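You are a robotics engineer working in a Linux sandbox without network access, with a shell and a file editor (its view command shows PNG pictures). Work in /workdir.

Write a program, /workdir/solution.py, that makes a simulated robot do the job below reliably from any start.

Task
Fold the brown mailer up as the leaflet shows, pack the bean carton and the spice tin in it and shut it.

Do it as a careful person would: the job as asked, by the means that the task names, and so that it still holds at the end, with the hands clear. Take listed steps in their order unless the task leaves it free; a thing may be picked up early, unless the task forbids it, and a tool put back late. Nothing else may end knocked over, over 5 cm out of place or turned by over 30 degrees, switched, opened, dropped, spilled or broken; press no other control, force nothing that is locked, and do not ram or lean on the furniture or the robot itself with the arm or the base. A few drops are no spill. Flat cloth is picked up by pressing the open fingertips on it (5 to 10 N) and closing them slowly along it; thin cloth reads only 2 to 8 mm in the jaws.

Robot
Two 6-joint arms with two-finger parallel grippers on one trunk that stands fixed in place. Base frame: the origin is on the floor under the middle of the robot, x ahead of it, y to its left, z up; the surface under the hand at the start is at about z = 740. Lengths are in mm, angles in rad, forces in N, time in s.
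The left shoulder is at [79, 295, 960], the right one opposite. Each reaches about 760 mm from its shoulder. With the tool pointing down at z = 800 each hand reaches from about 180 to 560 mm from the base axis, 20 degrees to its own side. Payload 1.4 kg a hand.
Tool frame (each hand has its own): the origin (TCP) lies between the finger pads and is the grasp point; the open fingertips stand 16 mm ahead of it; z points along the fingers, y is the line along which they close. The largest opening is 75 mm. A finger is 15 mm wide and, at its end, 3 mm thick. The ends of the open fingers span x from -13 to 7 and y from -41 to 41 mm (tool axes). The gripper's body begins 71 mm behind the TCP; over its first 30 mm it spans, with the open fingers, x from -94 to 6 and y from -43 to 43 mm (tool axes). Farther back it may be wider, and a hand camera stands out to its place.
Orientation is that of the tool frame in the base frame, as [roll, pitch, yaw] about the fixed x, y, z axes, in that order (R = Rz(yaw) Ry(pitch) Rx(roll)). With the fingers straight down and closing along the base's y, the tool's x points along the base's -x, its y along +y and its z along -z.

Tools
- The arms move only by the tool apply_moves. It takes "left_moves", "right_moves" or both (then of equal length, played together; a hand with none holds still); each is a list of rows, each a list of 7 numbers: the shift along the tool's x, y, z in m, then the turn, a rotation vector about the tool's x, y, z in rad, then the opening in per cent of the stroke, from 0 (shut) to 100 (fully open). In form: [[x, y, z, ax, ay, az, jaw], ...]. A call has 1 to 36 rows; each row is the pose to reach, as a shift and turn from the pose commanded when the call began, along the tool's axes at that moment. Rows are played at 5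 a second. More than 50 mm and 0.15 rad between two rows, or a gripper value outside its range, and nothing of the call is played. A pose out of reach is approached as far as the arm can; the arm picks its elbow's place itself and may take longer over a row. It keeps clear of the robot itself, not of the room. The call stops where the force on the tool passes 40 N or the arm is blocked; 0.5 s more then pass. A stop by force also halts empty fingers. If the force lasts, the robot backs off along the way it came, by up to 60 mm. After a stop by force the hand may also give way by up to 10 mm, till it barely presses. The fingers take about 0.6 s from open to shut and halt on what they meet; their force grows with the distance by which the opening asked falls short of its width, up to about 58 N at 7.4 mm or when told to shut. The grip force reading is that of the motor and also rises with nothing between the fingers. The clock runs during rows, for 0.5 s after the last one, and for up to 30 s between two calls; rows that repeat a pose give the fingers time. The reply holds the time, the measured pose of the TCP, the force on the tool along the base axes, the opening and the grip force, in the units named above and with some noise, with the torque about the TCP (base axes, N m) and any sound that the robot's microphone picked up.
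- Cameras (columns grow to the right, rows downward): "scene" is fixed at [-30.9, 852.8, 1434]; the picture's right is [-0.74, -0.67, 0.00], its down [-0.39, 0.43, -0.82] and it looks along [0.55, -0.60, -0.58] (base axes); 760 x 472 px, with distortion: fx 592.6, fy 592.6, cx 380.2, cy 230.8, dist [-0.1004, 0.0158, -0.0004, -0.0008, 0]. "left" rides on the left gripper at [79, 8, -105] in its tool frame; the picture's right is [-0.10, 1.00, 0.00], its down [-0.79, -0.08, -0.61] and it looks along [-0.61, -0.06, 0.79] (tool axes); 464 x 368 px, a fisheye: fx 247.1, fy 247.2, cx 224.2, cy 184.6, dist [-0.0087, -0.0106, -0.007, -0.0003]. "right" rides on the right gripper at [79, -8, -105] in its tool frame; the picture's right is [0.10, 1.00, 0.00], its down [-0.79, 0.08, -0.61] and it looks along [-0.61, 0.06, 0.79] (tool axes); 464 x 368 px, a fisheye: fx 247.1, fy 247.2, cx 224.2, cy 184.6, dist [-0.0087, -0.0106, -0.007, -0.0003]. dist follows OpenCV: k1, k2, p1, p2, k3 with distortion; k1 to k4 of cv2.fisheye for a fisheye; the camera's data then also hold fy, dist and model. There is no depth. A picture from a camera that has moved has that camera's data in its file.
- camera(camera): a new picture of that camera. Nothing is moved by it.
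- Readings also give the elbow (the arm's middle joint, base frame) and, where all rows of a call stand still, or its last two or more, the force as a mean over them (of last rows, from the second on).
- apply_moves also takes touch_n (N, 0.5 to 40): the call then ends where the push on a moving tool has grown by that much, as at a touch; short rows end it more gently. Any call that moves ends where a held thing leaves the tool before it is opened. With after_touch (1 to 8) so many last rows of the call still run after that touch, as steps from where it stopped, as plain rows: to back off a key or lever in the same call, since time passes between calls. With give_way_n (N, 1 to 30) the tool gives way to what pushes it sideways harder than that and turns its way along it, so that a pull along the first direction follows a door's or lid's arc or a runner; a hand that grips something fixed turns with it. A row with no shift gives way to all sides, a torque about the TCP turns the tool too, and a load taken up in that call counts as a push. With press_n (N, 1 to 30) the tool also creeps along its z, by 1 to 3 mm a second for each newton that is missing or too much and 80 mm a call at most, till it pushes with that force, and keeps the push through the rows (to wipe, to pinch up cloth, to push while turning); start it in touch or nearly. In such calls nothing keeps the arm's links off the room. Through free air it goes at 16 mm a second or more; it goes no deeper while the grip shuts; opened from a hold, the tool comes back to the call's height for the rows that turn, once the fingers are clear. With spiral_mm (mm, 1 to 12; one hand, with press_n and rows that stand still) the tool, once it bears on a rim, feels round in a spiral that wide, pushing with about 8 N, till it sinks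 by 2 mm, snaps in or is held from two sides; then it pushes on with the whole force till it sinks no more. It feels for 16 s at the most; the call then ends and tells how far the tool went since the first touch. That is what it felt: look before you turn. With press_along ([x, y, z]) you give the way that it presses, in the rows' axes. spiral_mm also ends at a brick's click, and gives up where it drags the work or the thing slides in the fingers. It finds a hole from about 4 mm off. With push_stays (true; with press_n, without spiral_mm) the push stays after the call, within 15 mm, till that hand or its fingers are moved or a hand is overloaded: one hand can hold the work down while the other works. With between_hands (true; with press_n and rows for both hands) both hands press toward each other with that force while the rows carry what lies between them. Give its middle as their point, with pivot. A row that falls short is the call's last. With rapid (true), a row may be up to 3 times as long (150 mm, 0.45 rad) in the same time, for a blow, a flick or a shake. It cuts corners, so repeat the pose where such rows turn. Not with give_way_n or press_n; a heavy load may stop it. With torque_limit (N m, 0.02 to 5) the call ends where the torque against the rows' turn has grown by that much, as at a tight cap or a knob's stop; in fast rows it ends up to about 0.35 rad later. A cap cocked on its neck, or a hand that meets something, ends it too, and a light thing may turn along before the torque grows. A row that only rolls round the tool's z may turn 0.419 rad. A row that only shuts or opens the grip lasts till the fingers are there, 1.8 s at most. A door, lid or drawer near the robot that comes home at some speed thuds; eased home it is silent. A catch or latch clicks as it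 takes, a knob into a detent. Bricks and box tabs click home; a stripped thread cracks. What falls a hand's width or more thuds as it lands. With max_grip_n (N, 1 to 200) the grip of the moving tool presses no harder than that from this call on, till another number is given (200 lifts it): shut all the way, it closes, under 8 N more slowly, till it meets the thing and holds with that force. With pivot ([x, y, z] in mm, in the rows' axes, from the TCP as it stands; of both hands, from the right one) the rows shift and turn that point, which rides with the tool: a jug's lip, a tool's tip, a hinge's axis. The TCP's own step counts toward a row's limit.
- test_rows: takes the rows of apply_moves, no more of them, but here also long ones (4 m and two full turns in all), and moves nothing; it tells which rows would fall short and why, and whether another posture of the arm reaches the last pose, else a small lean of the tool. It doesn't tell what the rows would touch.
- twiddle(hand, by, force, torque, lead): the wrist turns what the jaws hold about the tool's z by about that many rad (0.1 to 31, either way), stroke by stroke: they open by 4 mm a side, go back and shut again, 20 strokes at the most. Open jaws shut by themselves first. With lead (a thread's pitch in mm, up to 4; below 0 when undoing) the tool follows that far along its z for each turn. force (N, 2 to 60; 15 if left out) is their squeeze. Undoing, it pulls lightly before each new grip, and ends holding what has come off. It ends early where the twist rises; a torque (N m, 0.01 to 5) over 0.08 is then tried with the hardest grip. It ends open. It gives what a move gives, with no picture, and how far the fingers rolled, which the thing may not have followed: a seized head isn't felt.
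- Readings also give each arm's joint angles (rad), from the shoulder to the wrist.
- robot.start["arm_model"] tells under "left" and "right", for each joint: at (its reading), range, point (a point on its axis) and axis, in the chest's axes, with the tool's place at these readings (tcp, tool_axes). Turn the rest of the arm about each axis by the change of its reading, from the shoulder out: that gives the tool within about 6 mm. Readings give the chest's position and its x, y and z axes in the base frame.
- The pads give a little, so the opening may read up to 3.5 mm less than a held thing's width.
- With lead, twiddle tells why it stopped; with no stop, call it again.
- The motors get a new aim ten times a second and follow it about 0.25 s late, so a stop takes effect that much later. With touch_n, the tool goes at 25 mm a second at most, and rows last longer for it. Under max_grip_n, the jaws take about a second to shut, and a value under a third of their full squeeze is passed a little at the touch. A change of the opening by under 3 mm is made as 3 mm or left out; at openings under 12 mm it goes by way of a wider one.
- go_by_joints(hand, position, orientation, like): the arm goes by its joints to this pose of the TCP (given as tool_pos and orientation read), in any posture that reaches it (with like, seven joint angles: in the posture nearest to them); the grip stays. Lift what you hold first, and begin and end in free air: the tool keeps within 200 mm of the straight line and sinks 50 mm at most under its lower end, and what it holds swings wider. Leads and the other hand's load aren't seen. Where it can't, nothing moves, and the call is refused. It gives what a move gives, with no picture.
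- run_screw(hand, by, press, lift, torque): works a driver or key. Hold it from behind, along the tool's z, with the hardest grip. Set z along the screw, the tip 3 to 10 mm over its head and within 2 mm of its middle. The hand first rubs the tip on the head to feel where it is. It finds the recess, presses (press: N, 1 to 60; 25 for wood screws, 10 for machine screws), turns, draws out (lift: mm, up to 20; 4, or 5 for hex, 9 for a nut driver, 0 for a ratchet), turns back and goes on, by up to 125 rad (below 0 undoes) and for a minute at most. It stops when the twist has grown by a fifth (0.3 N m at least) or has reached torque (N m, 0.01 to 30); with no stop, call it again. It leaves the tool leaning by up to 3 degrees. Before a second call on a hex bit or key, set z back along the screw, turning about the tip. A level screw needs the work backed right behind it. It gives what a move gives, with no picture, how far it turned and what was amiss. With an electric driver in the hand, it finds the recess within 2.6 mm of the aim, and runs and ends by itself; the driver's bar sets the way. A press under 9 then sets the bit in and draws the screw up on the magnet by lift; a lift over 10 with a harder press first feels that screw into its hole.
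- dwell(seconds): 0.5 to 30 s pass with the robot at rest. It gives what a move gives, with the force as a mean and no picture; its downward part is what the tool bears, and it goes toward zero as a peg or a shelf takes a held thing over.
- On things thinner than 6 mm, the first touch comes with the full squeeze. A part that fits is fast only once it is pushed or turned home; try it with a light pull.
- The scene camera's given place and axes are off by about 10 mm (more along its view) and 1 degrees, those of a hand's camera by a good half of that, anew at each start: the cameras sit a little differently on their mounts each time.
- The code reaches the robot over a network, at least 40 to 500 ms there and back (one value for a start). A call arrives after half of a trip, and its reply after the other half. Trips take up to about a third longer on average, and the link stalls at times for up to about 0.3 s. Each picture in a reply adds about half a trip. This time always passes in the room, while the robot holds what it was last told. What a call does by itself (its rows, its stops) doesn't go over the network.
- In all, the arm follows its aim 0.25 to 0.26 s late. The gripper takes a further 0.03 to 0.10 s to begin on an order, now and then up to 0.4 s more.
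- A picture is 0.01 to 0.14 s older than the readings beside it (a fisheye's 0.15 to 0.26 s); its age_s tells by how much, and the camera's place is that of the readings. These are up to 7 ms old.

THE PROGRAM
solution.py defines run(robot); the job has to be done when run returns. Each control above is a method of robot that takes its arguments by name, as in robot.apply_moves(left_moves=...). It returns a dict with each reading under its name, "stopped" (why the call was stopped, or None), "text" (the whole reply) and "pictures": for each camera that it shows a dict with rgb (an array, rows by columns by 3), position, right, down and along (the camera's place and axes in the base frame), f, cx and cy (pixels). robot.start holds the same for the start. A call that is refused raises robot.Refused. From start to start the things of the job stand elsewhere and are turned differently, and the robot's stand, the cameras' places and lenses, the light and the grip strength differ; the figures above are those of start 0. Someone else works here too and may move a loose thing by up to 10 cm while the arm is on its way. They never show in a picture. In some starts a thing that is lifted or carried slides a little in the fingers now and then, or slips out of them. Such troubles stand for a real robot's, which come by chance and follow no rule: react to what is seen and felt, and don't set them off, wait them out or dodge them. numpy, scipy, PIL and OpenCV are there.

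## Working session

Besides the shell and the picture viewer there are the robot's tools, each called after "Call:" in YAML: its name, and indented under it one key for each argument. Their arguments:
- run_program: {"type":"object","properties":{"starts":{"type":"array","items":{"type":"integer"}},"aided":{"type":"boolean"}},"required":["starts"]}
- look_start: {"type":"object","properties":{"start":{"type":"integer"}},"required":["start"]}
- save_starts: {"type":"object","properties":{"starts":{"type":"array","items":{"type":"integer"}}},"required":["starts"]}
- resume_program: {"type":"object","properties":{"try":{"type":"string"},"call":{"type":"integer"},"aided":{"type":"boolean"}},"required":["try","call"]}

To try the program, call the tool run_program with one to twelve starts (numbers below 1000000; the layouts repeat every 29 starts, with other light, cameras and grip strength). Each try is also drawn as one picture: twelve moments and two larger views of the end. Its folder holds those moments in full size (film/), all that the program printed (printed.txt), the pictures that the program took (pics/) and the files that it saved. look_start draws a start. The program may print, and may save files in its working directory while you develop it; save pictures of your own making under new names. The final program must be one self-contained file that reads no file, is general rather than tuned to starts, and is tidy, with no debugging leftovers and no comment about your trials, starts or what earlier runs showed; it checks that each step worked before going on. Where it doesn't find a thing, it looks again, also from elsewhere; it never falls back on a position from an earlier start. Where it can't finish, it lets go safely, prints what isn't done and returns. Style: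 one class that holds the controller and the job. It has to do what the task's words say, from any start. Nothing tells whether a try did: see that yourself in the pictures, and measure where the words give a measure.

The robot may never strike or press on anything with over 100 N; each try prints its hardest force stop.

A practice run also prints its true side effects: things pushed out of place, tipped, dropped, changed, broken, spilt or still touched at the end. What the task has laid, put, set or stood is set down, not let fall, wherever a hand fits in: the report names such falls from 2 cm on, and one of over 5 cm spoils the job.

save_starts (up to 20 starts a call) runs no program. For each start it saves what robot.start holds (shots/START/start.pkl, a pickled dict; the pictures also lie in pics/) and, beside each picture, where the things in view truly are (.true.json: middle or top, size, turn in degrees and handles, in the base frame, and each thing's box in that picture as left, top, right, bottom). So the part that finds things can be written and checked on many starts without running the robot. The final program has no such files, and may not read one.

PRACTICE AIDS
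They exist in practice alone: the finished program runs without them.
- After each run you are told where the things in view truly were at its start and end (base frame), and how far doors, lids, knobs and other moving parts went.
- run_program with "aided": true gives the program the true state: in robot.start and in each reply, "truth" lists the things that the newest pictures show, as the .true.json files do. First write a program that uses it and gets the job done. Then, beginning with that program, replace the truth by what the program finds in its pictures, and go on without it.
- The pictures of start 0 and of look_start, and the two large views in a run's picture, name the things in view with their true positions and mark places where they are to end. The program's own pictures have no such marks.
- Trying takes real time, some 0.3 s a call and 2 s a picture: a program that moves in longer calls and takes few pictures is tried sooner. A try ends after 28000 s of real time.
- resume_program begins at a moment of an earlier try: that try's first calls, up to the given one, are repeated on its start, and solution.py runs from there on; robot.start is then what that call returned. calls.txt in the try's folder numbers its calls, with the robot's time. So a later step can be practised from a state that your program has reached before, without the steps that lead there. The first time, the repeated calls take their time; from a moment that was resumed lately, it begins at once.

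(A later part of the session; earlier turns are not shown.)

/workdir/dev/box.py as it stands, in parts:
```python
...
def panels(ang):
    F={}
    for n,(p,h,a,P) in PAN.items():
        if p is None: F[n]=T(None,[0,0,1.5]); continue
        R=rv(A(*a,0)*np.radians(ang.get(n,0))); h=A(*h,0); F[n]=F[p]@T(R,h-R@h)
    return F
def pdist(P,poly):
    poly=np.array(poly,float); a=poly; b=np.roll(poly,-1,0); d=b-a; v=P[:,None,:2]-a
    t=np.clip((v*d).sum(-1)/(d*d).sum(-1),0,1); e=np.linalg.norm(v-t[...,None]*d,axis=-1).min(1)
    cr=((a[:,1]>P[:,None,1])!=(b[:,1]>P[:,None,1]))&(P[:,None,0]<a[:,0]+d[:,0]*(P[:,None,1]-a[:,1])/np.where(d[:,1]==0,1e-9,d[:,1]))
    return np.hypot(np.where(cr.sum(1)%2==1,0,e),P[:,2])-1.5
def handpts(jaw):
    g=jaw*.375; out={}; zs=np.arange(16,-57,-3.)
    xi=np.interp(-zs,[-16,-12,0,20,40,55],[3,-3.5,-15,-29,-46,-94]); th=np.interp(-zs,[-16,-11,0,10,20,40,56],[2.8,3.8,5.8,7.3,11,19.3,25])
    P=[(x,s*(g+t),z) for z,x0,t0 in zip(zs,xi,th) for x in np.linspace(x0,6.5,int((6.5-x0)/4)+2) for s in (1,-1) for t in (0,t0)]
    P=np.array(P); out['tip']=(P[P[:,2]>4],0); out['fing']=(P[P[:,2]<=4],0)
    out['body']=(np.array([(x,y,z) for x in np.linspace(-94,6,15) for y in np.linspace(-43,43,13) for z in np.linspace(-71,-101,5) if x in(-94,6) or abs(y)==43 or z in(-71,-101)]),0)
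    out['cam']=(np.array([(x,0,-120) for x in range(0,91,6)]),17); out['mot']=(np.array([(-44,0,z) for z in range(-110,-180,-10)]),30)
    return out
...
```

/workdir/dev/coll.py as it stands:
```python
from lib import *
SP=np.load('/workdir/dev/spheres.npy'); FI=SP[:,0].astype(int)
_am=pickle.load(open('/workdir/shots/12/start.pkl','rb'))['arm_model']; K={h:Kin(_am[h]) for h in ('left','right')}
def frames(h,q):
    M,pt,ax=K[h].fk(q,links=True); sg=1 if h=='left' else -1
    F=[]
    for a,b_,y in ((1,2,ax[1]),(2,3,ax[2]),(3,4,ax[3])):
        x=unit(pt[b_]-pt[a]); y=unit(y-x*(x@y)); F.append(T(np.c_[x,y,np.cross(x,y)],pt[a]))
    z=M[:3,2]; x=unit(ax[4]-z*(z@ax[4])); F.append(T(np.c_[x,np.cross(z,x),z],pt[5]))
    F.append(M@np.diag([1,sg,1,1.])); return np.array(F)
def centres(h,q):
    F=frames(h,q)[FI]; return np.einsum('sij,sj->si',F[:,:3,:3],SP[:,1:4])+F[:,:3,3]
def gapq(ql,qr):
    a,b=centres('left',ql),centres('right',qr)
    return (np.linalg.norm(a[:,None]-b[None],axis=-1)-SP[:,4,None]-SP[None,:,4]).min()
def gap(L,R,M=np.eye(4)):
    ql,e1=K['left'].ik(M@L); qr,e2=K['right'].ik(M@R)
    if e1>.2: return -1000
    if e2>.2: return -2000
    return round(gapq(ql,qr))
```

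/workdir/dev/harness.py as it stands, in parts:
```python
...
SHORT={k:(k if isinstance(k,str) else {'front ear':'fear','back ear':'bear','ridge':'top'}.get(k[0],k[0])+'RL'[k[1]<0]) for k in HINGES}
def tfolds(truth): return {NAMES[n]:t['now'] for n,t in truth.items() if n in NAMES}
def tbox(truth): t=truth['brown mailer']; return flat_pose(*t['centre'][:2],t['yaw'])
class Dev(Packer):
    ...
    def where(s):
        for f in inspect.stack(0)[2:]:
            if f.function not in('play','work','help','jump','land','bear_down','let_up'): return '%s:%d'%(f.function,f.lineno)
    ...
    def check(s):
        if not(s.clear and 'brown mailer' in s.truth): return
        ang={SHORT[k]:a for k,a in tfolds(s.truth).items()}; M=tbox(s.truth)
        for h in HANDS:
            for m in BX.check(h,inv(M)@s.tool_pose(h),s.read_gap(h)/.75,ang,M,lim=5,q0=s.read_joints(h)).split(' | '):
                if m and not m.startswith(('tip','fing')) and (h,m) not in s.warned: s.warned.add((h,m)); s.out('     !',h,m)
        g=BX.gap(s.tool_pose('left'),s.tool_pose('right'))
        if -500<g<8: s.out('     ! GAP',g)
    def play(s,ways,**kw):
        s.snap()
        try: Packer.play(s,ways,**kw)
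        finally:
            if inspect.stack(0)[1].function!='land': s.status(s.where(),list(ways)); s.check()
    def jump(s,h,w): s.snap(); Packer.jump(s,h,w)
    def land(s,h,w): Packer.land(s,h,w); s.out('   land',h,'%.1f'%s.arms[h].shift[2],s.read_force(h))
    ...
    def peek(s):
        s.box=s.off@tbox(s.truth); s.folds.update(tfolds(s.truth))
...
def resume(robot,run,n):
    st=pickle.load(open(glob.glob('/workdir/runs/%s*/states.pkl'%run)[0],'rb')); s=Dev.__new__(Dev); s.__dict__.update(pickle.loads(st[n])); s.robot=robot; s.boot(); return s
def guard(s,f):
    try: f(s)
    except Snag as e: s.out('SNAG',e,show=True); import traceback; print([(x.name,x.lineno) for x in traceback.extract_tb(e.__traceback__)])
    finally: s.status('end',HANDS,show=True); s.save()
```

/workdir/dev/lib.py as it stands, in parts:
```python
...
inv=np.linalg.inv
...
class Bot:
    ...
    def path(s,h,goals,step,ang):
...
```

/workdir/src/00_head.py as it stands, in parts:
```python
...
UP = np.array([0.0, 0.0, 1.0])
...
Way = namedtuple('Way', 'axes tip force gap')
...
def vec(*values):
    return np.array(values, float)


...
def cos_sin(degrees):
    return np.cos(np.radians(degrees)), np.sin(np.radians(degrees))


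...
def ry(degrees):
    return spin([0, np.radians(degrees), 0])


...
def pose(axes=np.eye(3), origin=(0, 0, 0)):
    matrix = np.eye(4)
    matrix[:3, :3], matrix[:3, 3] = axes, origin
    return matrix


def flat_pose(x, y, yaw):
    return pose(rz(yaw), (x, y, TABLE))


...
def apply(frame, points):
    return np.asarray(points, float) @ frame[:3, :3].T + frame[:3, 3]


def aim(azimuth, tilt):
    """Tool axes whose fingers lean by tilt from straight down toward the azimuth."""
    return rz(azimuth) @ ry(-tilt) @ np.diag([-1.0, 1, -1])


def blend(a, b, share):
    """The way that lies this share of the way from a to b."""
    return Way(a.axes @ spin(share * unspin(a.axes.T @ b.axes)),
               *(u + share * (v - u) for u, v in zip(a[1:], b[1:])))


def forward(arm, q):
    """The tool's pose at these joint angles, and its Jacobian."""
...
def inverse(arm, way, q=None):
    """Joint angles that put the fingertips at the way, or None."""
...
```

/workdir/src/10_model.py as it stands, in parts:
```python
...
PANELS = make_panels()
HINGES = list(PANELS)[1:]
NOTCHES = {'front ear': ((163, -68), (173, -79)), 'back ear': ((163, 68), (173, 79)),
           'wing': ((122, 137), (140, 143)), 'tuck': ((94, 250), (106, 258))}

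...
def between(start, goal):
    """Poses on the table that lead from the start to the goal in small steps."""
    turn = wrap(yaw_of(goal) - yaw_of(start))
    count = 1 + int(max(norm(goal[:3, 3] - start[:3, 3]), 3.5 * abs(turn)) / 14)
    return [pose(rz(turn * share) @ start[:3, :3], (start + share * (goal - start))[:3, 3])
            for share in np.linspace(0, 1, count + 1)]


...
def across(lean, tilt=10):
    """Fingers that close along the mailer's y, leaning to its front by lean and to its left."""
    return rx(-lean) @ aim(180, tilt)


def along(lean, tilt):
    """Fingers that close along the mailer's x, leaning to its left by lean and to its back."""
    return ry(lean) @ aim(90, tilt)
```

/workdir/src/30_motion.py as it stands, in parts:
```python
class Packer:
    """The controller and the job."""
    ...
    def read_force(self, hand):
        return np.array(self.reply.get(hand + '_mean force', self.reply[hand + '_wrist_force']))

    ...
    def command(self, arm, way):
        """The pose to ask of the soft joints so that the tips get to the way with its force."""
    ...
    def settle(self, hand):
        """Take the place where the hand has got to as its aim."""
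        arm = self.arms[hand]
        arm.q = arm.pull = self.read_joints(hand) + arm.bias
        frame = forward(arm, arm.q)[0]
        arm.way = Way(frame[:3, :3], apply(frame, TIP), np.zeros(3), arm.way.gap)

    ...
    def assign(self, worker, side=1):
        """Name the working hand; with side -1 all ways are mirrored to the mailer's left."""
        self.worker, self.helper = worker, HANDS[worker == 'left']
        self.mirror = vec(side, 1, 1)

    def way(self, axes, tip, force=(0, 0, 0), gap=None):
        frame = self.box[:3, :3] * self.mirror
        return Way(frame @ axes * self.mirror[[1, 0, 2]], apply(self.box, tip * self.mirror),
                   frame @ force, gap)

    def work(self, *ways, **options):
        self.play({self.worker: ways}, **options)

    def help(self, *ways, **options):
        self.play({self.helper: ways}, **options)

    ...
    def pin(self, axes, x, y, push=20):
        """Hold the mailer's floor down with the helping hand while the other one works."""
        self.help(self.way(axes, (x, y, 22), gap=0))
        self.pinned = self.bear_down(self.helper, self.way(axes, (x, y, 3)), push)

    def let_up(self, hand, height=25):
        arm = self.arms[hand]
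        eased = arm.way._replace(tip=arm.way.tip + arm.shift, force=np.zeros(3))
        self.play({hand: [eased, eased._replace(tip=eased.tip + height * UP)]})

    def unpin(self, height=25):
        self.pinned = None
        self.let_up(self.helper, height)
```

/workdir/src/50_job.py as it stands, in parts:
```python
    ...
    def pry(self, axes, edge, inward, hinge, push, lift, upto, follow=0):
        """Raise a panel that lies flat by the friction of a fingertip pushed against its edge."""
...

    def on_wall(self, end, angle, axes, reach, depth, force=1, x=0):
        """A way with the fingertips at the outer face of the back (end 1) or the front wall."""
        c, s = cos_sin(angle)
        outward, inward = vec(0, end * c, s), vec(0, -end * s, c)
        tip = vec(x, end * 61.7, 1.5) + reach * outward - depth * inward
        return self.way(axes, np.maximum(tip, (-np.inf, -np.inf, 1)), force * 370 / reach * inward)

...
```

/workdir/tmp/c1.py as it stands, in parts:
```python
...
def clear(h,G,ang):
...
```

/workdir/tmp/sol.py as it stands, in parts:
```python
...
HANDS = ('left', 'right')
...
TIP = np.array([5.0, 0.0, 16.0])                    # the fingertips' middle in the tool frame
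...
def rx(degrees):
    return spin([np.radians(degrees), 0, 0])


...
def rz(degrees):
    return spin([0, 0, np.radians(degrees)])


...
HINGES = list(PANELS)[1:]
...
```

```bash
cd /workdir; python - <<'E'
s=open('src/50_job.py').read()
i=s.index("    def on_wall(")
s=s[:i]+'''    def on_wall(self, end, angle, reach=56, depth=4.5, force=1):
        """A way with the fingertips at the outer face of the back (end 1) or the front wall."""
        c, s = cos_sin(angle)
        outward, inward = vec(0, end * c, s), vec(0, -end * s, c)
        tip = vec(22 * (end < 0), end * 61.7, 1.5) + reach * outward - depth * inward
        if end > 0:
            axes = across(np.interp(angle, [70, 150], [57, 20]), np.interp(angle, [65, 110], [28, 12]))
        else:
            axes = across(np.interp(angle, [20, 90, 145], [0, -35, -48]), 15)
        return self.way(axes, np.maximum(tip, (-np.inf, -np.inf, 1)), force * 370 / reach * inward)

    def wall_angle(self, end):
        """The angle of a wall, as told by the fingertips that press on it."""
        _, y, z = self.tip(self.worker) - vec(0, end * 61.7, 1.5)
        return np.degrees(np.arctan2(z, end * y) - np.arcsin(4 / np.hypot(y, z)))

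    def press_wall(self, end, angle, target):
        """Press a wall on from this angle till it is at the target, then let it spring back."""
        for _ in range(8):
            short = target - self.wall_angle(end)
            if short < 1.5 or norm(self.read_force(self.worker)) > 24:
                break
            angles = angle + np.linspace(0, min(7, short + 1), 4)[1:]
            self.work(*[self.on_wall(end, a) for a in angles], hold=1)
            angle = angles[-1]
        self.work(*[self.on_wall(end, a, force=np.interp(a, [.6 * target, target], [0, .8]))
                    for a in np.arange(self.wall_angle(end), .55 * target, -10)],
                  self.on_wall(end, 70, 70, 25, 0))

    def crease_wall(self, end, target):
        rest = self.folds[WALLS[end]]
        self.work(self.on_wall(end, min(70, rest), 56, 20, 0),
                  *[self.on_wall(end, a, force=np.interp(a, [rest, 125], [0, 1]))
                    for a in np.linspace(rest, target - 12, 12)], hold=1)
        self.press_wall(end, target - 12, target)

    def raise_back(self):
        axes = across(57, 28)
        self.work(self.way(axes, (0, 335, 60)))
        self.land(self.worker, self.way(axes, (0, 330, 0)))
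        self.work(self.way(axes, (0, 330, 2)), self.way(axes, (0, 265, 2)), step=12, hold=1)
        lift = [self.on_wall(1, a, 200 + .4 * a, np.interp(a, [0, 30, 55], [14, 10, 3]),
                             np.interp(a, [5, 25], [0, 1])) for a in range(4, 65, 4)]
        reach_in = [self.on_wall(1, a, reach, force=0)
                    for a, reach in ((62, 170), (50, 130), (30, 90), (18, 56))]
        sweep = [self.on_wall(1, a, force=np.interp(a, [30, 60], [0, 1])) for a in range(24, 127, 6)]
        self.work(*lift, *reach_in, *sweep, hold=1)
        self.press_wall(1, 126, 136)

    def raise_front(self):
        def under(angle):
            c, s = cos_sin(angle)
            tip = vec(22, -67.8 - 67.4 * c - 1.5 * s, max(.5, 67.4 * s - 1.5 * c - 11.5))
            force = (np.interp(angle, [10, 28], [0, 5.6]) * vec(0, s, c)
                     + np.interp(angle, [40, 80], [9, 0]) * vec(0, c, -s))
            axes = across(np.interp(angle, [20, 90], [0, -35]), 15)
            return blend(self.way(axes, tip, force, 0), self.on_wall(-1, angle)._replace(gap=0),
                         np.interp(angle, [85, 110], [0, 1]))

        start = self.folds['front']
        self.work(shifted(under(start), self.box[:3, :3] @ (0, -10, 1))._replace(force=np.zeros(3)), step=8)
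        self.work(*[under(a) for a in [start, *np.arange(start, 116, 6)]], hold=1)
        self.press_wall(-1, 112, 105)

    def carry(self, goal):
        """Slide the half-folded mailer to the goal by its front wall."""
        c, s = cos_sin(self.folds['front'])
        grip, axes = vec(25, -61.6 - 42 * c, 42 * s), across(0, 15)
        self.work(self.way(axes, grip + 70 * UP, gap=36), self.way(axes, grip), hold=1)
        self.work(self.way(axes, grip, gap=0), hold=3, max_grip_n=20)
        self.settle(self.worker)
        held = inv(self.box) @ pose(self.arms[self.worker].way.axes, self.arms[self.worker].way.tip + self.arms[self.worker].shift + 3 * UP)
        ways = [Way((frame @ held)[:3, :3], (frame @ held)[:3, 3], np.zeros(3), 0)
                for frame in between(self.box, goal)]
        self.work(*ways, hold=2)
        self.box = goal
        self.work(ways[-1]._replace(tip=ways[-1].tip - 3 * UP, gap=36), hold=3, max_grip_n=200)
        self.let_up(self.worker, 70)

    def fold_ear(self, end, target):
        """Sweep the front (end -1) or the back ear in and past square, low over the floor."""
        axes = along(58, 20 * (end > 0))

        def behind(angle):
            c, s = cos_sin(angle)
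            return self.way(axes, (100 + 44 * c + 5 * s, end * (64 - 44 * s + 6 * c), 14))

        self.work(self.way(axes, (185, end * 108, 90), gap=0), self.way(axes, (185, end * 108, 20)))
        self.land(self.worker, self.way(axes, (185, end * 108, 0)))
        self.work(self.way(axes, (185, end * 108, 14)), self.way(axes, (142, end * 108, 14)))
        self.work(*[behind(a) for a in [*range(-20, target, 20), target]], step=12, hold=1)
        self.work(behind(110), self.way(axes, (130, end * 10, 25)), self.way(axes, (170, end * 10, 60)))

    def roll_side(self):
        """Raise a side wall, roll its inner wall over the ears and press the tabs home."""
        def finger(x, z, lean, force=(0, 0, 0), gap=0):
            return self.way(along(lean, 25), vec(x, -8, z) + ry(lean) @ (gap / 2, 0, 0), force, gap)

        def on_outer(angle):
            c, s = cos_sin(angle)
            reach, depth = np.interp(angle, [30, 70], [118, 110]), np.interp(angle, [20, 45], [12, 3])
            return finger(103.3 + reach * c + depth * s, max(3, 1.5 + reach * s - depth * c), 58,
                          2.2 * vec(-s, 0, c))

        def on_inner(angle):
            c, s = cos_sin(angle)
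            return finger(103.3 - 42 * s + 3 * c, 69.5 + 42 * c + 3 * s,
                          np.interp(angle, [0, 85], [58, 0]), 5 * vec(-c, 0, -s))

        self.work(finger(262, 30, 30), finger(262, 6, 58), finger(222, 4, 58))
        self.work(*[on_outer(a) for a in range(10, 91, 10)], step=15)
        self.work(*[on_inner(a) for a in range(10, 86, 15)], step=15)
        self.work(finger(61, 76, 0, -5 * UP, 60), step=8, hold=2)
        self.work(*[finger(x, z, 0, -4 * UP, gap)
                    for x, z, gap in ((61, 55, 48), (65, 35, 41), (70, 20, 36))], step=8, hold=1)
        for gap in (24, 16):
            self.work(finger(105 - gap, 20, 0, gap=gap), hold=3)
        axes, clicks = along(0, 46), self.clicks
        self.work(self.way(axes, (100, 28, 24)), step=8)
        self.work(self.way(axes, (100, 28, 24), gap=9), hold=5)
        for z in (18, 13, 9, 5, 2, -1, -4):
            self.work(self.way(axes, (100, 28, z)), step=2, hold=1)
            if self.clicks >= clicks + 2 or self.read_force(self.worker)[2] > 31:
                break
        self.work(self.way(axes, (100, 28, 20)), self.way(axes, (100, 28, 20), gap=36), hold=2)
        self.work(self.way(along(0, 25), (100, -8, 110)))
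'''
open('src/50_job.py','w').write(s)
s=open('src/10_model.py').read()
s=s.replace("HINGES = list(PANELS)[1:]\n","HINGES = list(PANELS)[1:]\nWALLS = {-1: 'front', 1: 'back'}\n")
open('src/10_model.py','w').write(s)
s=open('src/00_head.py').read()
s=s.replace("def blend(",'''def shifted(way, step):
    return way._replace(tip=way.tip + step)


def blend(''')
open('src/00_head.py','w').write(s)
E
cat > solution.py <<'E'
import sys; sys.path.insert(0,'/workdir/dev')
from harness import *
def job(s):
    s.peek()
    s.assign('left')
    s.help(s.way(across(30,30),(0,190,170)),s.way(across(10,45),(0,170,280)),s.way(across(0,45),(0,0,280)),s.way(across(0,40),(20,0,150)),s.way(across(0,40),(20,0,50)))
    s.pin(across(0,40),20,0,26); s.peek()
    for i in range(6):
        s.pry(across(0,20),(22,-129),(0,1),(0,-61.6),15,5.5,30); s.peek()
        if s.folds['front']>5: break
    else: return
    s.raise_front(); s.peek()
    s.unpin(15); s.pin(across(0,40),20,32,20); s.peek()
    s.crease_wall(-1,146)
    s.unpin(20); s.help(s.way(across(0,40),(20,0,60)),s.way(across(0,25),(25,-20,130))); s.peek()
    s.work(s.way(across(-35,15),(22,-160,90)))
    s.jump('left',Way(aim(-20,0),vec(300,330,880),np.zeros(3),None))
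    s.assign('right')
    s.carry(flat_pose(428,0,-90)); s.peek()
def run(robot): guard(resume(robot,'086',159),job)
E
```

```text
(no output)
```

Call:
resume_program:
  try: "086_start12"
  call: 159
  aided: true

```text
start 12: the program ran to its end; ended at 266 s after 8 calls; force stops 0; side effects: sampler is still touched; picture: runs/087_start12/film.png
truly, at the start (base frame, mm): brown mailer middle [376.0, -12.0, 741.0], turned -94.0 degrees; bean carton middle [499.0, 350.0, 751.0], turned -21.0 degrees; brown mailer inside top [380.0, -13.0, 743.0], turned -94.0 degrees; spice tin middle [559.0, -252.0, 749.0], turned -167.0 degrees; brown mailer right inner wall middle [361.0, -223.0, 741.0], turned to 0.0 degrees (shut 90.0, open 0.0); brown mailer right wall top middle [364.0, -187.0, 741.0], turned to 0.0 degrees (shut 90.0, open 0.0); brown mailer right outer wall middle [367.0, -149.0, 741.0], turned to 0.0 degrees (shut 90.0, open 0.0); brown mailer right front ear middle [273.0, -133.0, 741.0], turned to -0.0 degrees (shut 90.0, open 0.0); brown mailer left inner wall middle [391.0, 199.0, 741.0], turned to 0.0 degrees (shut 90.0, open 0.0); brown mailer right back ear middle [461.0, -146.0, 741.0], turned to 0.0 degrees (shut 90.0, open 0.0); brown mailer left wall top middle [388.0, 162.0, 741.0], turned to 0.0 degrees (shut 90.0, open 0.0); brown mailer left front ear middle [291.0, 122.0, 741.0], turned to -0.0 degrees (shut 90.0, open 0.0)
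truly, at the end (base frame, mm): brown mailer middle [400.0, -66.0, 741.0], turned -165.0 degrees; bean carton middle [499.0, 350.0, 751.0], turned -21.0 degrees; brown mailer inside top [401.0, -70.0, 743.0], turned -165.0 degrees; spice tin middle [498.0, -482.0, 749.0], turned -167.0 degrees; brown mailer front wall middle [375.0, 26.0, 742.0], turned to 0.2 degrees (shut 90.0, open 0.0); brown mailer right front ear middle [252.0, -8.0, 742.0], turned to -0.0 degrees (shut 90.0, open 0.0); brown mailer right outer wall middle [267.0, -102.0, 742.0], turned to 0.0 degrees (shut 90.0, open 0.0); brown mailer back wall middle [417.0, -129.0, 775.0], turned to 84.1 degrees (shut 90.0, open 0.0); brown mailer right wall top middle [231.0, -112.0, 742.0], turned to -0.1 degrees (shut 90.0, open 0.0); brown mailer right back ear middle [299.0, -171.0, 773.0], turned to -22.1 degrees (shut 90.0, open 0.0); brown mailer lid middle [416.0, -123.0, 868.0], turned to 14.5 degrees (shut 90.0, open 0.0); brown mailer left front ear middle [498.0, 58.0, 742.0], turned to 0.1 degrees (shut 90.0, open 0.0); brown mailer right lid wing middle [302.0, -154.0, 869.0], turned to 0.0 degrees (shut 90.0, open 0.0); brown mailer right inner wall middle [196.0, -121.0, 741.0], turned to -0.0 degrees (shut 90.0, open 0.0); brown mailer left outer wall middle [533.0, -30.0, 742.0], turned to 0.0 degrees (shut 90.0, open 0.0); brown mailer left back ear middle [541.0, -106.0, 773.0], turned to -23.6 degrees (shut 90.0, open 0.0)
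truly, parts that move: brown mailer right inner wall turns from 90 (shut) to 0 (open) degrees: 0 at the start, 0 to 0 on the way, -0 at the end; brown mailer right wall top turns from 90 (shut) to 0 (open) degrees: 0 at the start, -0.1 to 0 on the way, -0.1 at the end; brown mailer right outer wall turns from 90 (shut) to 0 (open) degrees: 0 at the start, 0 to 0.1 on the way, 0 at the end; brown mailer right front ear turns from 90 (shut) to 0 (open) degrees: -0 at the start, -0 to -0 on the way, -0 at the end; brown mailer left inner wall turns from 90 (shut) to 0 (open) degrees: 0 at the start, 0 to 0 on the way, -0 at the end; brown mailer right back ear turns from 90 (shut) to 0 (open) degrees: 0 at the start, -58.1 to 0 on the way, -22.1 at the end; brown mailer left wall top turns from 90 (shut) to 0 (open) degrees: 0 at the start, 0 to 0 on the way, -0 at the end; brown mailer left front ear turns from 90 (shut) to 0 (open) degrees: -0 at the start, -0 to 0.1 on the way, 0.1 at the end
[160] job:6 r(27 5 45.7) F(0 -1 0) | 398 -67 741 -165 bearR=-22 back=84 lid=14
[161] pin:429 r(26 3 19.5) F(0 0 1) | 398 -67 741 -165 bearL=-24
   land right 0.3 [-4. -2.  9.]
[165] pin:430 r(24 -0 -0.7) F(2 0 20) | 400 -66 741 -165 
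[166] pin:430 r(26 2 -3.1) F(4 -1 26) | 400 -66 741 -165 
  [167] ['the left wrist leant on something, up to 17 N', 'stopped in row 9 (right hand): the arm was blocked (forearm on the other arm); the commanded pose is now the measured one']
[167] pry:476 l(21 -136 24.9) F(-2 2 -1) | 400 -66 741 -165 
     ! GAP -6
SNAG stopped in row 9 (right hand): the arm was blocked (forearm on the other arm); the commanded pose is now the measured one
[('guard', 86), ('job', 9), ('pry', 476), ('work', 396), ('play', 55), ('play', 342), ('send', 367)]
[167] end l(21 -136 24.9) F(-2 2 -1) r(30 -48 2.5) F(3 0 10) | 400 -66 741 -165 bearR=-22 bearL=-24 back=84 lid=14 tuck=1
```

```bash
cd /workdir; python - <<'E'
s=open('dev/harness.py').read()
s=s.replace("""    def play(s,ways,**kw):
        s.snap()
        try: Packer.play(s,ways,**kw)
        finally:
            if inspect.stack(0)[1].function!='land': s.status(s.where(),list(ways)); s.check()
""","""    def command(s,arm,way):
        r=Packer.command(s,arm,way); s.rec.append((HANDS[arm is s.arms['right']],arm.q.copy(),way.gap,arm.shift)); return r
    def pathcheck(s,f0,qs,M):
        import coll
        f1=tfolds(s.truth) if s.aided else s.folds; worst={}
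        ang={SHORT[k]:a for k,a in f0.items()}; moving={SHORT[k] for k in f0 if abs(f0[k]-f1.get(k,0))>6}
        for n,(p,*_) in BX.PAN.items():
            if p in moving: moving.add(n)
        for i,(h,q,gap,sh) in enumerate(s.rec):
            qs[h]=q; G=inv(M)@pose(origin=sh)@forward(s.arms[h],q)[0]
            g=coll.gapq(qs['left'],qs['right'])
            if g<12 and g<worst.get('GAP',(99,))[0]: worst['GAP']=(g,apply(G,TIP))
            for m in BX.check(h,G,gap/.75,ang,M,lim=4,q0=q).split(' | '):
                if not m or m.startswith(('tip','fing','UNR')) or m.split()[0].split('-')[-1] in moving: continue
                k,v=m.rsplit(' ',1); k=h[0]+' '+k
                if float(v)<worst.get(k,(999,))[0]: worst[k]=(float(v),apply(G,TIP))
        if worst: s.out('     !',' '.join('%s %.0f@%s'%(k,v,str(p.round()).replace('. ',' ').replace('  ',' ')) for k,(v,p) in worst.items()))
    def play(s,ways,**kw):
        s.snap(); s.rec=[]; f0=dict(tfolds(s.truth) if s.aided else s.folds); qs={h:s.arms[h].q for h in HANDS}
        M=tbox(s.truth) if s.aided else s.box
        try: Packer.play(s,ways,**kw)
        finally:
            if inspect.stack(0)[1].function!='land':
                s.status(s.where(),list(ways))
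                if s.clear: s.pathcheck(f0,qs,M)
            s.rec=[]
""")
s=s.replace("def jump(s,h,w): s.snap(); Packer.jump(s,h,w)","def jump(s,h,w): s.snap(); s.rec=[]; Packer.jump(s,h,w)")
s+='''
class Dry(Dev):
    """No robot: moves are only checked."""
    aided=False
    def call(s,c,**k): s.n+=1; return dict(stopped=None,text='')
    def snap(s): pass
    def status(s,tag='',*a,**k): s.tag=tag
    def out(s,*a,**k): print(s.tag,*a)
    def tool_pose(s,h): a=s.arms[h]; return pose(origin=a.shift)@forward(a,a.q)[0]
    def read_force(s,h): return np.zeros(3)
    def settle(s,h): pass
    def land(s,h,w): s.play({h:[w]})
    def bear_down(s,h,w,p): s.play({h:[w]}); return p
def dry(run,n,box=None,**folds):
    st=pickle.load(open(glob.glob('/workdir/runs/%s*/states.pkl'%run)[0],'rb')); s=Dry.__new__(Dry); s.__dict__.update(pickle.loads(st[n])); s.tag=''
    s.folds.update(tfolds(s.truth)); s.box=tbox(s.truth) if box is None else flat_pose(*box)
    for k in HINGES:
        if SHORT[k] in folds: s.folds[k]=folds[SHORT[k]]
    return s
'''
open('dev/harness.py','w').write(s)
E
cat > tmp/d.py <<'E'
import sys; sys.path.insert(0,'/workdir/dev')
from harness import *
import coll; print(coll.SP)
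s=dry('086',159)
s.assign('left')
for w in (s.way(across(30,30),(0,190,170)),s.way(across(10,45),(0,170,280)),s.way(across(0,45),(0,0,280)),s.way(across(0,40),(20,0,150)),s.way(across(0,40),(20,0,50))): s.help(w)
for box in ((380,-28,-175),(400,-66,-165),(380,-28,-190),(360,-28,-180),(400,0,-180)):
  s.box=flat_pose(*box); print(box)
  for pl,pt in ((0,40),(0,30),(0,20),(0,50),(10,40)):
    o=[]
    for wl,wt in ((0,20),(-12,20),(-12,5),(-12,-10),(-12,35)):
        a,b=inverse(s.arms['right'],s.way(across(pl,pt),(20,0,3))),inverse(s.arms['left'],s.way(across(wl,wt),(22,-110,30)))
        o.append(None if a is None or b is None else round(coll.gapq(b,a)))
    print('  ',pl,pt,o)
E
cd tmp && python d.py
```

```text
[[   0.  130.    0.    0.   50.]
 [   0.  198.   -3.   -0.   53.]
 [   0.  264.   12.   10.   67.]
 [   1.   30.    0.   50.   42.]
 [   1.   71.   -2.   39.   38.]
 [   1.   88.   -8.   19.   48.]
 [   1.  160.    2.   16.   33.]
 [   1.  214.    2.   11.   44.]
 [   1.  240.   -9.   14.   36.]
 [   2.   11.   -8.   -0.   43.]
 [   2.   12.    4.   -5.   45.]
 [   2.   78.   -0.   34.   32.]
 [   2.  103.    1.   24.   32.]
 [   3.   96.   37.  -30.   -5.]
 [   3.   11.   10.  -23.   21.]
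 [   3.   -1.    7.  -49.   25.]
 [   3.   -5.    2.  -21.   29.]
 [   3.   -4.    1.    0.   10.]
 [   4.  -90.  -35.  -78.   10.]
 [   4.  -47.  -49.  -84.    2.]
 [   4.    3.  -44.  -78.    2.]
 [   4.  -95.   30.  -69.    7.]
 [   4.  -44.   27.  -76.    4.]
 [   4.    3.   36.  -78.    5.]
 [   4.   28.  -12. -124.   -4.]
 [   4.   65.   -4. -117.    3.]
 [   4.   90.    8. -122.   14.]
 [   4.  -50.   -7.  -27.    3.]
 [   4.    4.    0.  -43.    5.]
 [   4.  -16.   10.  -19.    5.]
 [   4.  -21.  -13.    5.    4.]
 [   4.   15.   -7.    4.    5.]]
<module>:6      ! r near-robot 169@[ 0 170 280.]
<module>:6      ! r near-robot 171@[ 0 142 280.]
<module>:6      ! r body-tuck -1@[ 20  0 150.]
<module>:6      ! r body-lid -1@[ 20  0 100.] r body-tuck -1@[ 20  0 125.] r mot-tuck 1@[ 20  0 125.] r body-wingR 1@[ 20  0 100.]
(380, -28, -175)
   0 40 [3, 35, 41, 40, 5]
   0 30 [-21, 13, 38, 42, 6]
   0 20 [-37, 4, 22, 35, 22]
   0 50 [20, 39, 40, 47, 22]
   10 40 [24, 54, 57, 64, 34]
(400, -66, -165)
   0 40 [-11, 21, 41, 40, 4]
   0 30 [-35, 6, 33, 42, 14]
   0 20 [-27, 12, 12, 35, 17]
   0 50 [20, 39, 40, 47, 8]
   10 40 [8, 46, 57, 64, 37]
(380, -28, -190)
   0 40 [-1, 31, 41, 40, 21]
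   0 30 [-13, 24, 35, 42, 13]
   0 20 [-23, 18, 26, 35, 16]
   0 50 [20, 39, 40, 46, 26]
   10 40 [30, 54, 57, 64, 49]
(360, -28, -180)
   0 40 [0, 34, 41, 40, 7]
   0 30 [-13, 17, 38, 42, 3]
   0 20 [-38, 5, 26, 35, 17]
   0 50 [20, 39, 40, 47, 28]
   10 40 [30, 54, 57, 64, 35]
(400, 0, -180)
   0 40 [2, 36, 41, 40, 17]
   0 30 [-7, 25, 38, 42, 12]
   0 20 [-28, 16, 32, 35, 23]
   0 50 [20, 39, 41, 47, 31]
   10 40 [33, 54, 57, 64, 45]
```

```bash
cd /workdir; cat >> dev/harness.py <<'E'
def clearance(s,h,way,skip=('base',),parts_skip=('tip',),**ang):
    """min distance hand-panels, (value,what); None if out of reach"""
    import coll
    q=inverse(s.arms[h],way)
    if q is None: return (-99,'unreach'),None
    a={SHORT[k]:v for k,v in s.folds.items()}; a.update(ang); G=inv(s.box)@forward(s.arms[h],q)[0]; C=coll.centres(h,q)
    parts={k:(apply(G,P),r) for k,(P,r) in BX.handpts((way.gap or 0)/.75).items() if k not in parts_skip}; parts['wrist']=(apply(inv(s.box),C[6:13]),coll.SP[6:13,4]-3)
    o=[((BX.pdist(apply(inv(F),P),BX.PAN[n][3])-r).min(),k+'-'+n) for n,F in BX.panels(a).items() if n not in skip for k,(P,r) in parts.items()]
    o+=[((C[7:,0]-coll.SP[7:,4]).min()-165,'trunk'),(np.degrees(np.abs(s.arms[h].limits.T-q).min())-5,'limit')]
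    o+=[((parts[k][0][:,2]-parts[k][1]).min(),k+'-table') for k in ('body','cam','wrist')]
    v=min(o); return (round(v[0]),v[1]),q
E
cat > tmp/d.py <<'E'
import sys; sys.path.insert(0,'/workdir/dev')
from harness import *
import coll,itertools
s=dry('086',159,box=(385,-30,-180),back=87,lid=9); s.assign('left')
qs=[inverse(s.arms['left'],s.on_wall(-1,a)) for a in (110,130,150)]
res=[]
for x,y,lean,tilt,az in itertools.product((20,50),(15,22,30,38),(0,-8,-16),(25,40),(180,160,200)):
    w=s.way(rx(-lean)@rz(az-180)@aim(180,tilt),(x,y,3))
    cs=[clearance(s,'right',w,front=a) for a in (100,115,130,148)]
    if cs[0][1] is None: continue
    g=min(coll.gapq(q,cs[0][1]) for q in qs)
    res.append((min(min(c[0] for c in cs),(round(g),'arm')),x,y,lean,tilt,az,round(g)))
for r in sorted(res)[::-1][:14]: print(r)
q=inverse(s.arms['left'],s.way(across(-12,15),(22,-110,30))); res=[]
for x,y,lean,tilt in itertools.product((20,),(-20,-10,0,10),(0,-8,8),(30,40)):
    w=s.way(across(lean,tilt),(x,y,3)); cs=[clearance(s,'right',w,front=a) for a in (80,100,112)]
    g=min(coll.gapq(q_,cs[0][1]) for q_ in (q,qs[0]))
    res.append((min(min(c[0] for c in cs),(round(g),'arm')),x,y,lean,tilt,round(g)))
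for r in sorted(res)[::-1][:8]: print(r)
E
cd tmp && python d.py
```

```text
((2, 'trunk'), 50, 22, -8, 40, 180, 12)
((2, 'body-wingR'), 50, 38, -16, 40, 180, 12)
((2, 'body-lid'), 50, 30, -16, 25, 200, 7)
((1, 'fing-front'), 50, 22, -16, 25, 200, 5)
((0, 'fing-front'), 50, 15, -8, 25, 180, 9)
((0, 'body-wingR'), 50, 30, -8, 40, 180, 20)
((0, 'body-front'), 50, 30, -16, 40, 180, 4)
((0, 'arm'), 20, 38, -16, 40, 180, 0)
((-1, 'mot-wingR'), 50, 22, -8, 40, 200, 10)
((-1, 'fing-lid'), 50, 30, 0, 40, 160, 20)
((-1, 'fing-front'), 50, 15, -8, 40, 180, 6)
((-1, 'fing-front'), 50, 15, -16, 25, 200, 6)
((-1, 'fing-front'), 50, 15, -16, 25, 180, 0)
((-1, 'fing-front'), 20, 15, -8, 40, 180, 11)
((5, 'arm'), 20, 10, -8, 30, 5)
((1, 'fing-front'), 20, 0, -8, 30, 3)
((0, 'body-front'), 20, 10, -8, 40, 9)
((-1, 'wrist-tuck'), 20, -10, 0, 40, 18)
((-1, 'fing-front'), 20, -10, -8, 40, 7)
((-1, 'fing-front'), 20, -20, 0, 40, 15)
((-1, 'fing-front'), 20, -20, 0, 30, 11)
((-1, 'body-front'), 20, 0, -8, 40, 9)
```

```bash
cd /workdir; cat > solution.py <<'E'
import sys; sys.path.insert(0,'/workdir/dev')
from harness import *
def job(s):
    s.peek()
    s.assign('left')
    P=across(0,40)
    s.help(s.way(across(30,25),(0,190,170)),s.way(across(10,35),(0,170,285)),s.way(P,(0,-60,285)),s.way(P,(20,-60,60)),s.way(P,(20,-5,25)))
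    s.pin(P,20,-5,24); s.peek()
    for i in range(6):
        s.pry(across(-12,15),(22,-129),(0,1),(0,-61.6),15,5.5,30); s.peek()
        if s.folds['front']>5: break
    else: return
    s.raise_front(); s.peek()
    s.unpin(15); s.pin(across(-3,40),20,26,20); s.peek()
    s.crease_wall(-1,142)
    s.unpin(20); s.work(s.way(across(-35,15),(22,-170,90)))
    s.jump('left',Way(aim(-20,0),vec(300,330,880),np.zeros(3),None))
    s.help(s.way(P,(20,-12,30)),s.way(P,(20,-12,85)),s.way(across(0,15),(25,-60,120))); s.peek()
    s.assign('right')
    s.carry(flat_pose(428,0,-90)); s.peek()
def run(robot): guard(resume(robot,'086',159),job)
E
```

```text
(no output)
```

Call:
resume_program:
  try: "086_start12"
  call: 159
  aided: true

```text
start 12: the program ran to its end; ended at 350 s after 45 calls; force stops 0; side effects: none; picture: runs/088_start12/film.png
truly, at the start (base frame, mm): brown mailer middle [376.0, -12.0, 741.0], turned -94.0 degrees; bean carton middle [499.0, 350.0, 751.0], turned -21.0 degrees; brown mailer inside top [380.0, -13.0, 743.0], turned -94.0 degrees; spice tin middle [559.0, -252.0, 749.0], turned -167.0 degrees; brown mailer right inner wall middle [361.0, -223.0, 741.0], turned to 0.0 degrees (shut 90.0, open 0.0); brown mailer right wall top middle [364.0, -187.0, 741.0], turned to 0.0 degrees (shut 90.0, open 0.0); brown mailer right outer wall middle [367.0, -149.0, 741.0], turned to 0.0 degrees (shut 90.0, open 0.0); brown mailer right front ear middle [273.0, -133.0, 741.0], turned to -0.0 degrees (shut 90.0, open 0.0); brown mailer left inner wall middle [391.0, 199.0, 741.0], turned to 0.0 degrees (shut 90.0, open 0.0); brown mailer right back ear middle [461.0, -146.0, 741.0], turned to 0.0 degrees (shut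 90.0, open 0.0); brown mailer left wall top middle [388.0, 162.0, 741.0], turned to 0.0 degrees (shut 90.0, open 0.0); brown mailer left front ear middle [291.0, 122.0, 741.0], turned to -0.0 degrees (shut 90.0, open 0.0)
truly, at the end (base frame, mm): brown mailer middle [422.0, -3.0, 741.0], turned -90.0 degrees; bean carton middle [499.0, 350.0, 751.0], turned -21.0 degrees; brown mailer inside top [426.0, -3.0, 743.0], turned -90.0 degrees; spice tin middle [498.0, -482.0, 749.0], turned -167.0 degrees; brown mailer front wall middle [355.0, -3.0, 775.0], turned to 80.5 degrees (shut 90.0, open 0.0); brown mailer right front ear middle [353.0, -130.0, 773.0], turned to -5.4 degrees (shut 90.0, open 0.0); brown mailer lid middle [494.0, -3.0, 869.0], turned to 9.6 degrees (shut 90.0, open 0.0); brown mailer back wall middle [489.0, -3.0, 775.0], turned to 80.8 degrees (shut 90.0, open 0.0); brown mailer right lid wing middle [494.0, -120.0, 869.0], turned to 0.0 degrees (shut 90.0, open 0.0); brown mailer tuck flap middle [493.0, -3.0, 959.0], turned to 0.9 degrees (shut 90.0, open 0.0); brown mailer right outer wall middle [422.0, -140.0, 742.0], turned to 0.0 degrees (shut 90.0, open 0.0); brown mailer left front ear middle [352.0, 125.0, 773.0], turned to -5.4 degrees (shut 90.0, open 0.0); brown mailer right back ear middle [501.0, -127.0, 772.0], turned to -27.1 degrees (shut 90.0, open 0.0); brown mailer left lid wing middle [494.0, 115.0, 869.0], turned to 0.0 degrees (shut 90.0, open 0.0); brown mailer right wall top middle [422.0, -178.0, 742.0], turned to -0.1 degrees (shut 90.0, open 0.0); brown mailer left outer wall middle [422.0, 135.0, 742.0], turned to 0.4 degrees (shut 90.0, open 0.0)
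truly, parts that move: brown mailer right inner wall turns from 90 (shut) to 0 (open) degrees: 0 at the start, 0 to 0 on the way, -0 at the end; brown mailer right wall top turns from 90 (shut) to 0 (open) degrees: 0 at the start, -0.1 to 0 on the way, -0.1 at the end; brown mailer right outer wall turns from 90 (shut) to 0 (open) degrees: 0 at the start, 0 to 0 on the way, 0 at the end; brown mailer right front ear turns from 90 (shut) to 0 (open) degrees: -0 at the start, -17.8 to -0 on the way, -5.4 at the end; brown mailer left inner wall turns from 90 (shut) to 0 (open) degrees: 0 at the start, 0 to 0 on the way, 0 at the end; brown mailer right back ear turns from 90 (shut) to 0 (open) degrees: 0 at the start, -27.3 to 0 on the way, -27.1 at the end; brown mailer left wall top turns from 90 (shut) to 0 (open) degrees: 0 at the start, 0 to 0 on the way, 0 at the end; brown mailer left front ear turns from 90 (shut) to 0 (open) degrees: -0 at the start, -17.8 to -0 on the way, -5.4 at the end
] pin:430 r(21 -5 -0.8) F(5 0 23) | 385 -26 741 -175 
     ! r wrist-tuck 2@[28 -6 2.]
[168] pry:476 l(23 -136 26.1) F(3 -2 1) | 385 -26 741 -175 
     ! r wrist-tuck 2@[28 -6 2.]
   land left 3.0 [-4.  4. 15.]
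[174] pry:478 l(24 -128 -0.1) F(2 -1 1) | 385 -26 741 -175 
     ! r wrist-tuck 2@[28 -6 2.]
[175] pry:480 l(23 -123 1.9) F(0 -14 1) | 385 -26 741 -175 
     ! r wrist-tuck 2@[28 -6 2.]
[176] pry:489 l(13 -77 49.7) F(-1 1 -2) | 384 -22 741 -176 front=6 back=86
     ! r wrist-tuck 2@[28 -6 2.]
[177] pry:491 l(24 -140 38.7) F(-2 2 -2) | 383 -19 741 -176 
     ! r wrist-tuck 2@[28 -1 2.]
[178] raise_front:555 l(26 -146 -0.3) F(1 -1 0) | 383 -19 741 -176 
     ! r wrist-tuck -0@[27 2 2.]
[179] raise_front:556 l(26 -44 52.1) F(1 -5 2) | 383 -20 741 -176 front=105
     ! r wrist-tuck -0@[27 2 2.]
[180] press_wall:520 l(20 -108 58.4) F(-2 -0 -1) | 383 -20 741 -176 front=56
     ! r wrist-tuck 0@[27 1 2.]
[181] unpin:439 r(21 1 18.0) F(-0 -1 -1) | 385 -22 741 -176 
     ! r wrist-tuck 0@[27 1 2.]
[182] pin:429 r(21 28 20.3) F(-1 -2 -2) | 385 -22 741 -176 back=84
     ! r body-lid -1@[27 23 22.] r wrist-tuck -1@[27 23 22.] r body-wingR -0@[27 23 22.]
   land right 0.8 [-6. -2. 13.]
[189] pin:430 r(19 29 0.2) F(1 0 17) | 391 -21 741 -176 back=82
[190] pin:430 r(19 30 -0.2) F(3 0 23) | 391 -21 741 -176 
[191] crease_wall:526 l(29 -33 41.2) F(-0 -4 3) | 391 -21 741 -176 front=122
[192] press_wall:518 l(29 -28 37.7) F(-0 -3 3) | 391 -21 741 -176 front=130
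[193] press_wall:518 l(29 -23 32.8) F(1 -6 7) | 391 -21 741 -176 fearR=-5 fearL=-5 front=138
[194] press_wall:518 l(29 -19 29.1) F(1 -8 9) | 391 -21 741 -176 fearR=-18 fearL=-18 front=143
[195] press_wall:520 l(21 -110 60.0) F(-1 2 -1) | 391 -21 741 -176 fearR=-5 fearL=-5 front=80
[196] unpin:439 r(24 29 20.3) F(-2 -1 -3) | 391 -21 741 -176 
[197] job:16 l(23 -174 87.9) F(-2 0 -1) | 391 -21 741 -176 
[199] job:18 r(21 -64 119.5) F(3 2 -0) | 391 -21 741 -176 
[200] carry:563 r(28 -68 39.5) F(1 1 2) | 391 -21 741 -176 
[201] carry:564 r(27 -69 38.0) F(-0 -0 1) | 390 -17 741 -176 front=90
[202] carry:569 r(31 5 39.3) F(1 1 -0) | 422 -3 743 -90 tilt 1 
     ! r cam-wingR -18@[ 47 -17 41.] r cam-lid -18@[ 47 -17 41.] r cam-tuck 4@[32 8 41.]
[203] carry:571 r(29 -73 34.7) F(2 -2 0) | 422 -3 741 -90 front=80 back=81
[204] carry:572 r(29 -72 105.6) F(0 0 -1) | 422 -3 741 -90 
[204] end l(-334 -122 142.7) F(-0 -0 0) r(26 -61 105.6) F(0 0 -1) | 422 -3 741 -90 fearR=-5 bearR=-27 fearL=-5 front=80 bearL=-27 back=81 lid=10
```

```bash
cd /workdir; cat > tmp/d.py <<'E'
import sys; sys.path.insert(0,'/workdir/dev')
from harness import *
import coll,itertools
s=dry('088',204,box=(425,0,-90),back=85,lid=8,front=82); s.assign('right'); s.clear=False
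qs=[]
old=s.command
def cmd(arm,way): r=old(arm,way); qs.append(arm.q); return r
s.command=cmd
s.play({'right':[s.way(along(58,0),(185,-108,110))]}); qs.clear()
s.fold_ear(-1,155); s.fold_ear(1,155); qe=qs[::3]; qs.clear(); s.roll_side(); qr=qs[::3]
for name,Q,ang in (('ears',qe,dict(fearL=-10,bearL=-27)),('ears2',qe,dict(fearL=77,bearL=77)),('roll1',qr,dict(fearL=77,bearL=77,fearR=77,bearR=77)),('roll2',qr,dict(fearL=90,bearL=90,outerL=90,topL=90,innerL=90,fearR=77,bearR=77))):
  res=[]
  for x,y,lean,tilt,az in itertools.product((-30,-45,-60),(-25,-8,10),(-5,-15,-30,-45),(15,25,35),(0,)):
    w=s.way(along(lean,tilt),(x,y,3))
    c,q=clearance(s,'left',w,parts_skip=(),**ang)
    if q is None: continue
    g=min(coll.gapq(q,q_) for q_ in Q)
    res.append((min(c,(round(g),'arm')),c,round(g),x,y,lean,tilt))
  print(name)
  for r in sorted(res)[::-1][:5]: print('  ',r)
E
cd tmp && python d.py
```

```text
ears
   ((14, 'fing-lid'), (14, 'fing-lid'), 110, -60, 10, -15, 35)
   ((14, 'fing-lid'), (14, 'fing-lid'), 106, -60, 10, -5, 35)
   ((14, 'fing-lid'), (14, 'fing-lid'), 95, -45, 10, -15, 35)
   ((14, 'fing-lid'), (14, 'fing-lid'), 91, -45, 10, -5, 35)
   ((14, 'fing-lid'), (14, 'fing-lid'), 80, -30, 10, -15, 35)
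ears2
   ((14, 'fing-lid'), (14, 'fing-lid'), 76, -30, 10, -5, 35)
   ((13, 'fing-lid'), (13, 'fing-lid'), 92, -45, -8, -5, 25)
   ((13, 'fing-lid'), (13, 'fing-lid'), 77, -30, -8, -5, 25)
   ((11, 'body-front'), (11, 'body-front'), 82, -30, -25, -5, 25)
   ((11, 'body-fearL'), (11, 'body-fearL'), 96, -45, -25, -5, 25)
roll1
   ((11, 'body-fearL'), (11, 'body-fearL'), 27, -30, 10, -15, 35)
   ((11, 'body-fearL'), (11, 'body-fearL'), 23, -30, -8, -15, 25)
   ((11, 'arm'), (11, 'body-fearL'), 11, -45, 10, -5, 35)
   ((11, 'arm'), (11, 'body-fearL'), 11, -45, -25, -5, 25)
   ((9, 'body-fearL'), (9, 'body-fearL'), 23, -60, -25, -5, 25)
roll2
   ((8, 'body-innerL'), (8, 'body-innerL'), 11, -45, -25, -5, 25)
   ((6, 'arm'), (7, 'body-innerL'), 6, -45, -8, -5, 25)
   ((4, 'fing-innerL'), (4, 'fing-innerL'), 23, -60, -25, -5, 25)
   ((4, 'fing-innerL'), (4, 'fing-innerL'), 21, -60, -8, -5, 25)
   ((3, 'body-innerL'), (3, 'body-innerL'), 37, -30, -8, -15, 35)
```

```bash
cd /workdir; cat > solution.py <<'E'
import sys; sys.path.insert(0,'/workdir/dev')
from harness import *
def away(s,h): 
    s.jump(h,Way(aim(20 if h=='right' else -20,0),vec(320,300 if h=='left' else -300,880),np.zeros(3),None))
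def job(s):
    s.peek(); P=along(-10,27)
    s.work(s.way(across(0,15),(120,-70,140))); away(s,'right')
    for hand,side in (('right',1),('left',-1)):
        s.assign(hand,side)
        s.jump(s.worker,s.way(along(58,0),(200,-108,120)))
        s.jump(s.helper,s.way(P,(-150,-40,140))); s.help(s.way(P,(-42,-25,110)))
        s.pin(P,-42,-8,20); s.peek()
        s.fold_ear(-1,155)
        s.work(s.way(along(58,20),(200,20,70)))
        s.fold_ear(1,155)
        s.unpin(20); s.help(s.way(P,(-42,-25,110)),s.way(P,(-150,-40,140))); s.work(s.way(along(58,20),(220,0,120))); s.peek()
def run(robot): guard(resume(robot,'088',204),job)
E
```

```text
(no output)
```

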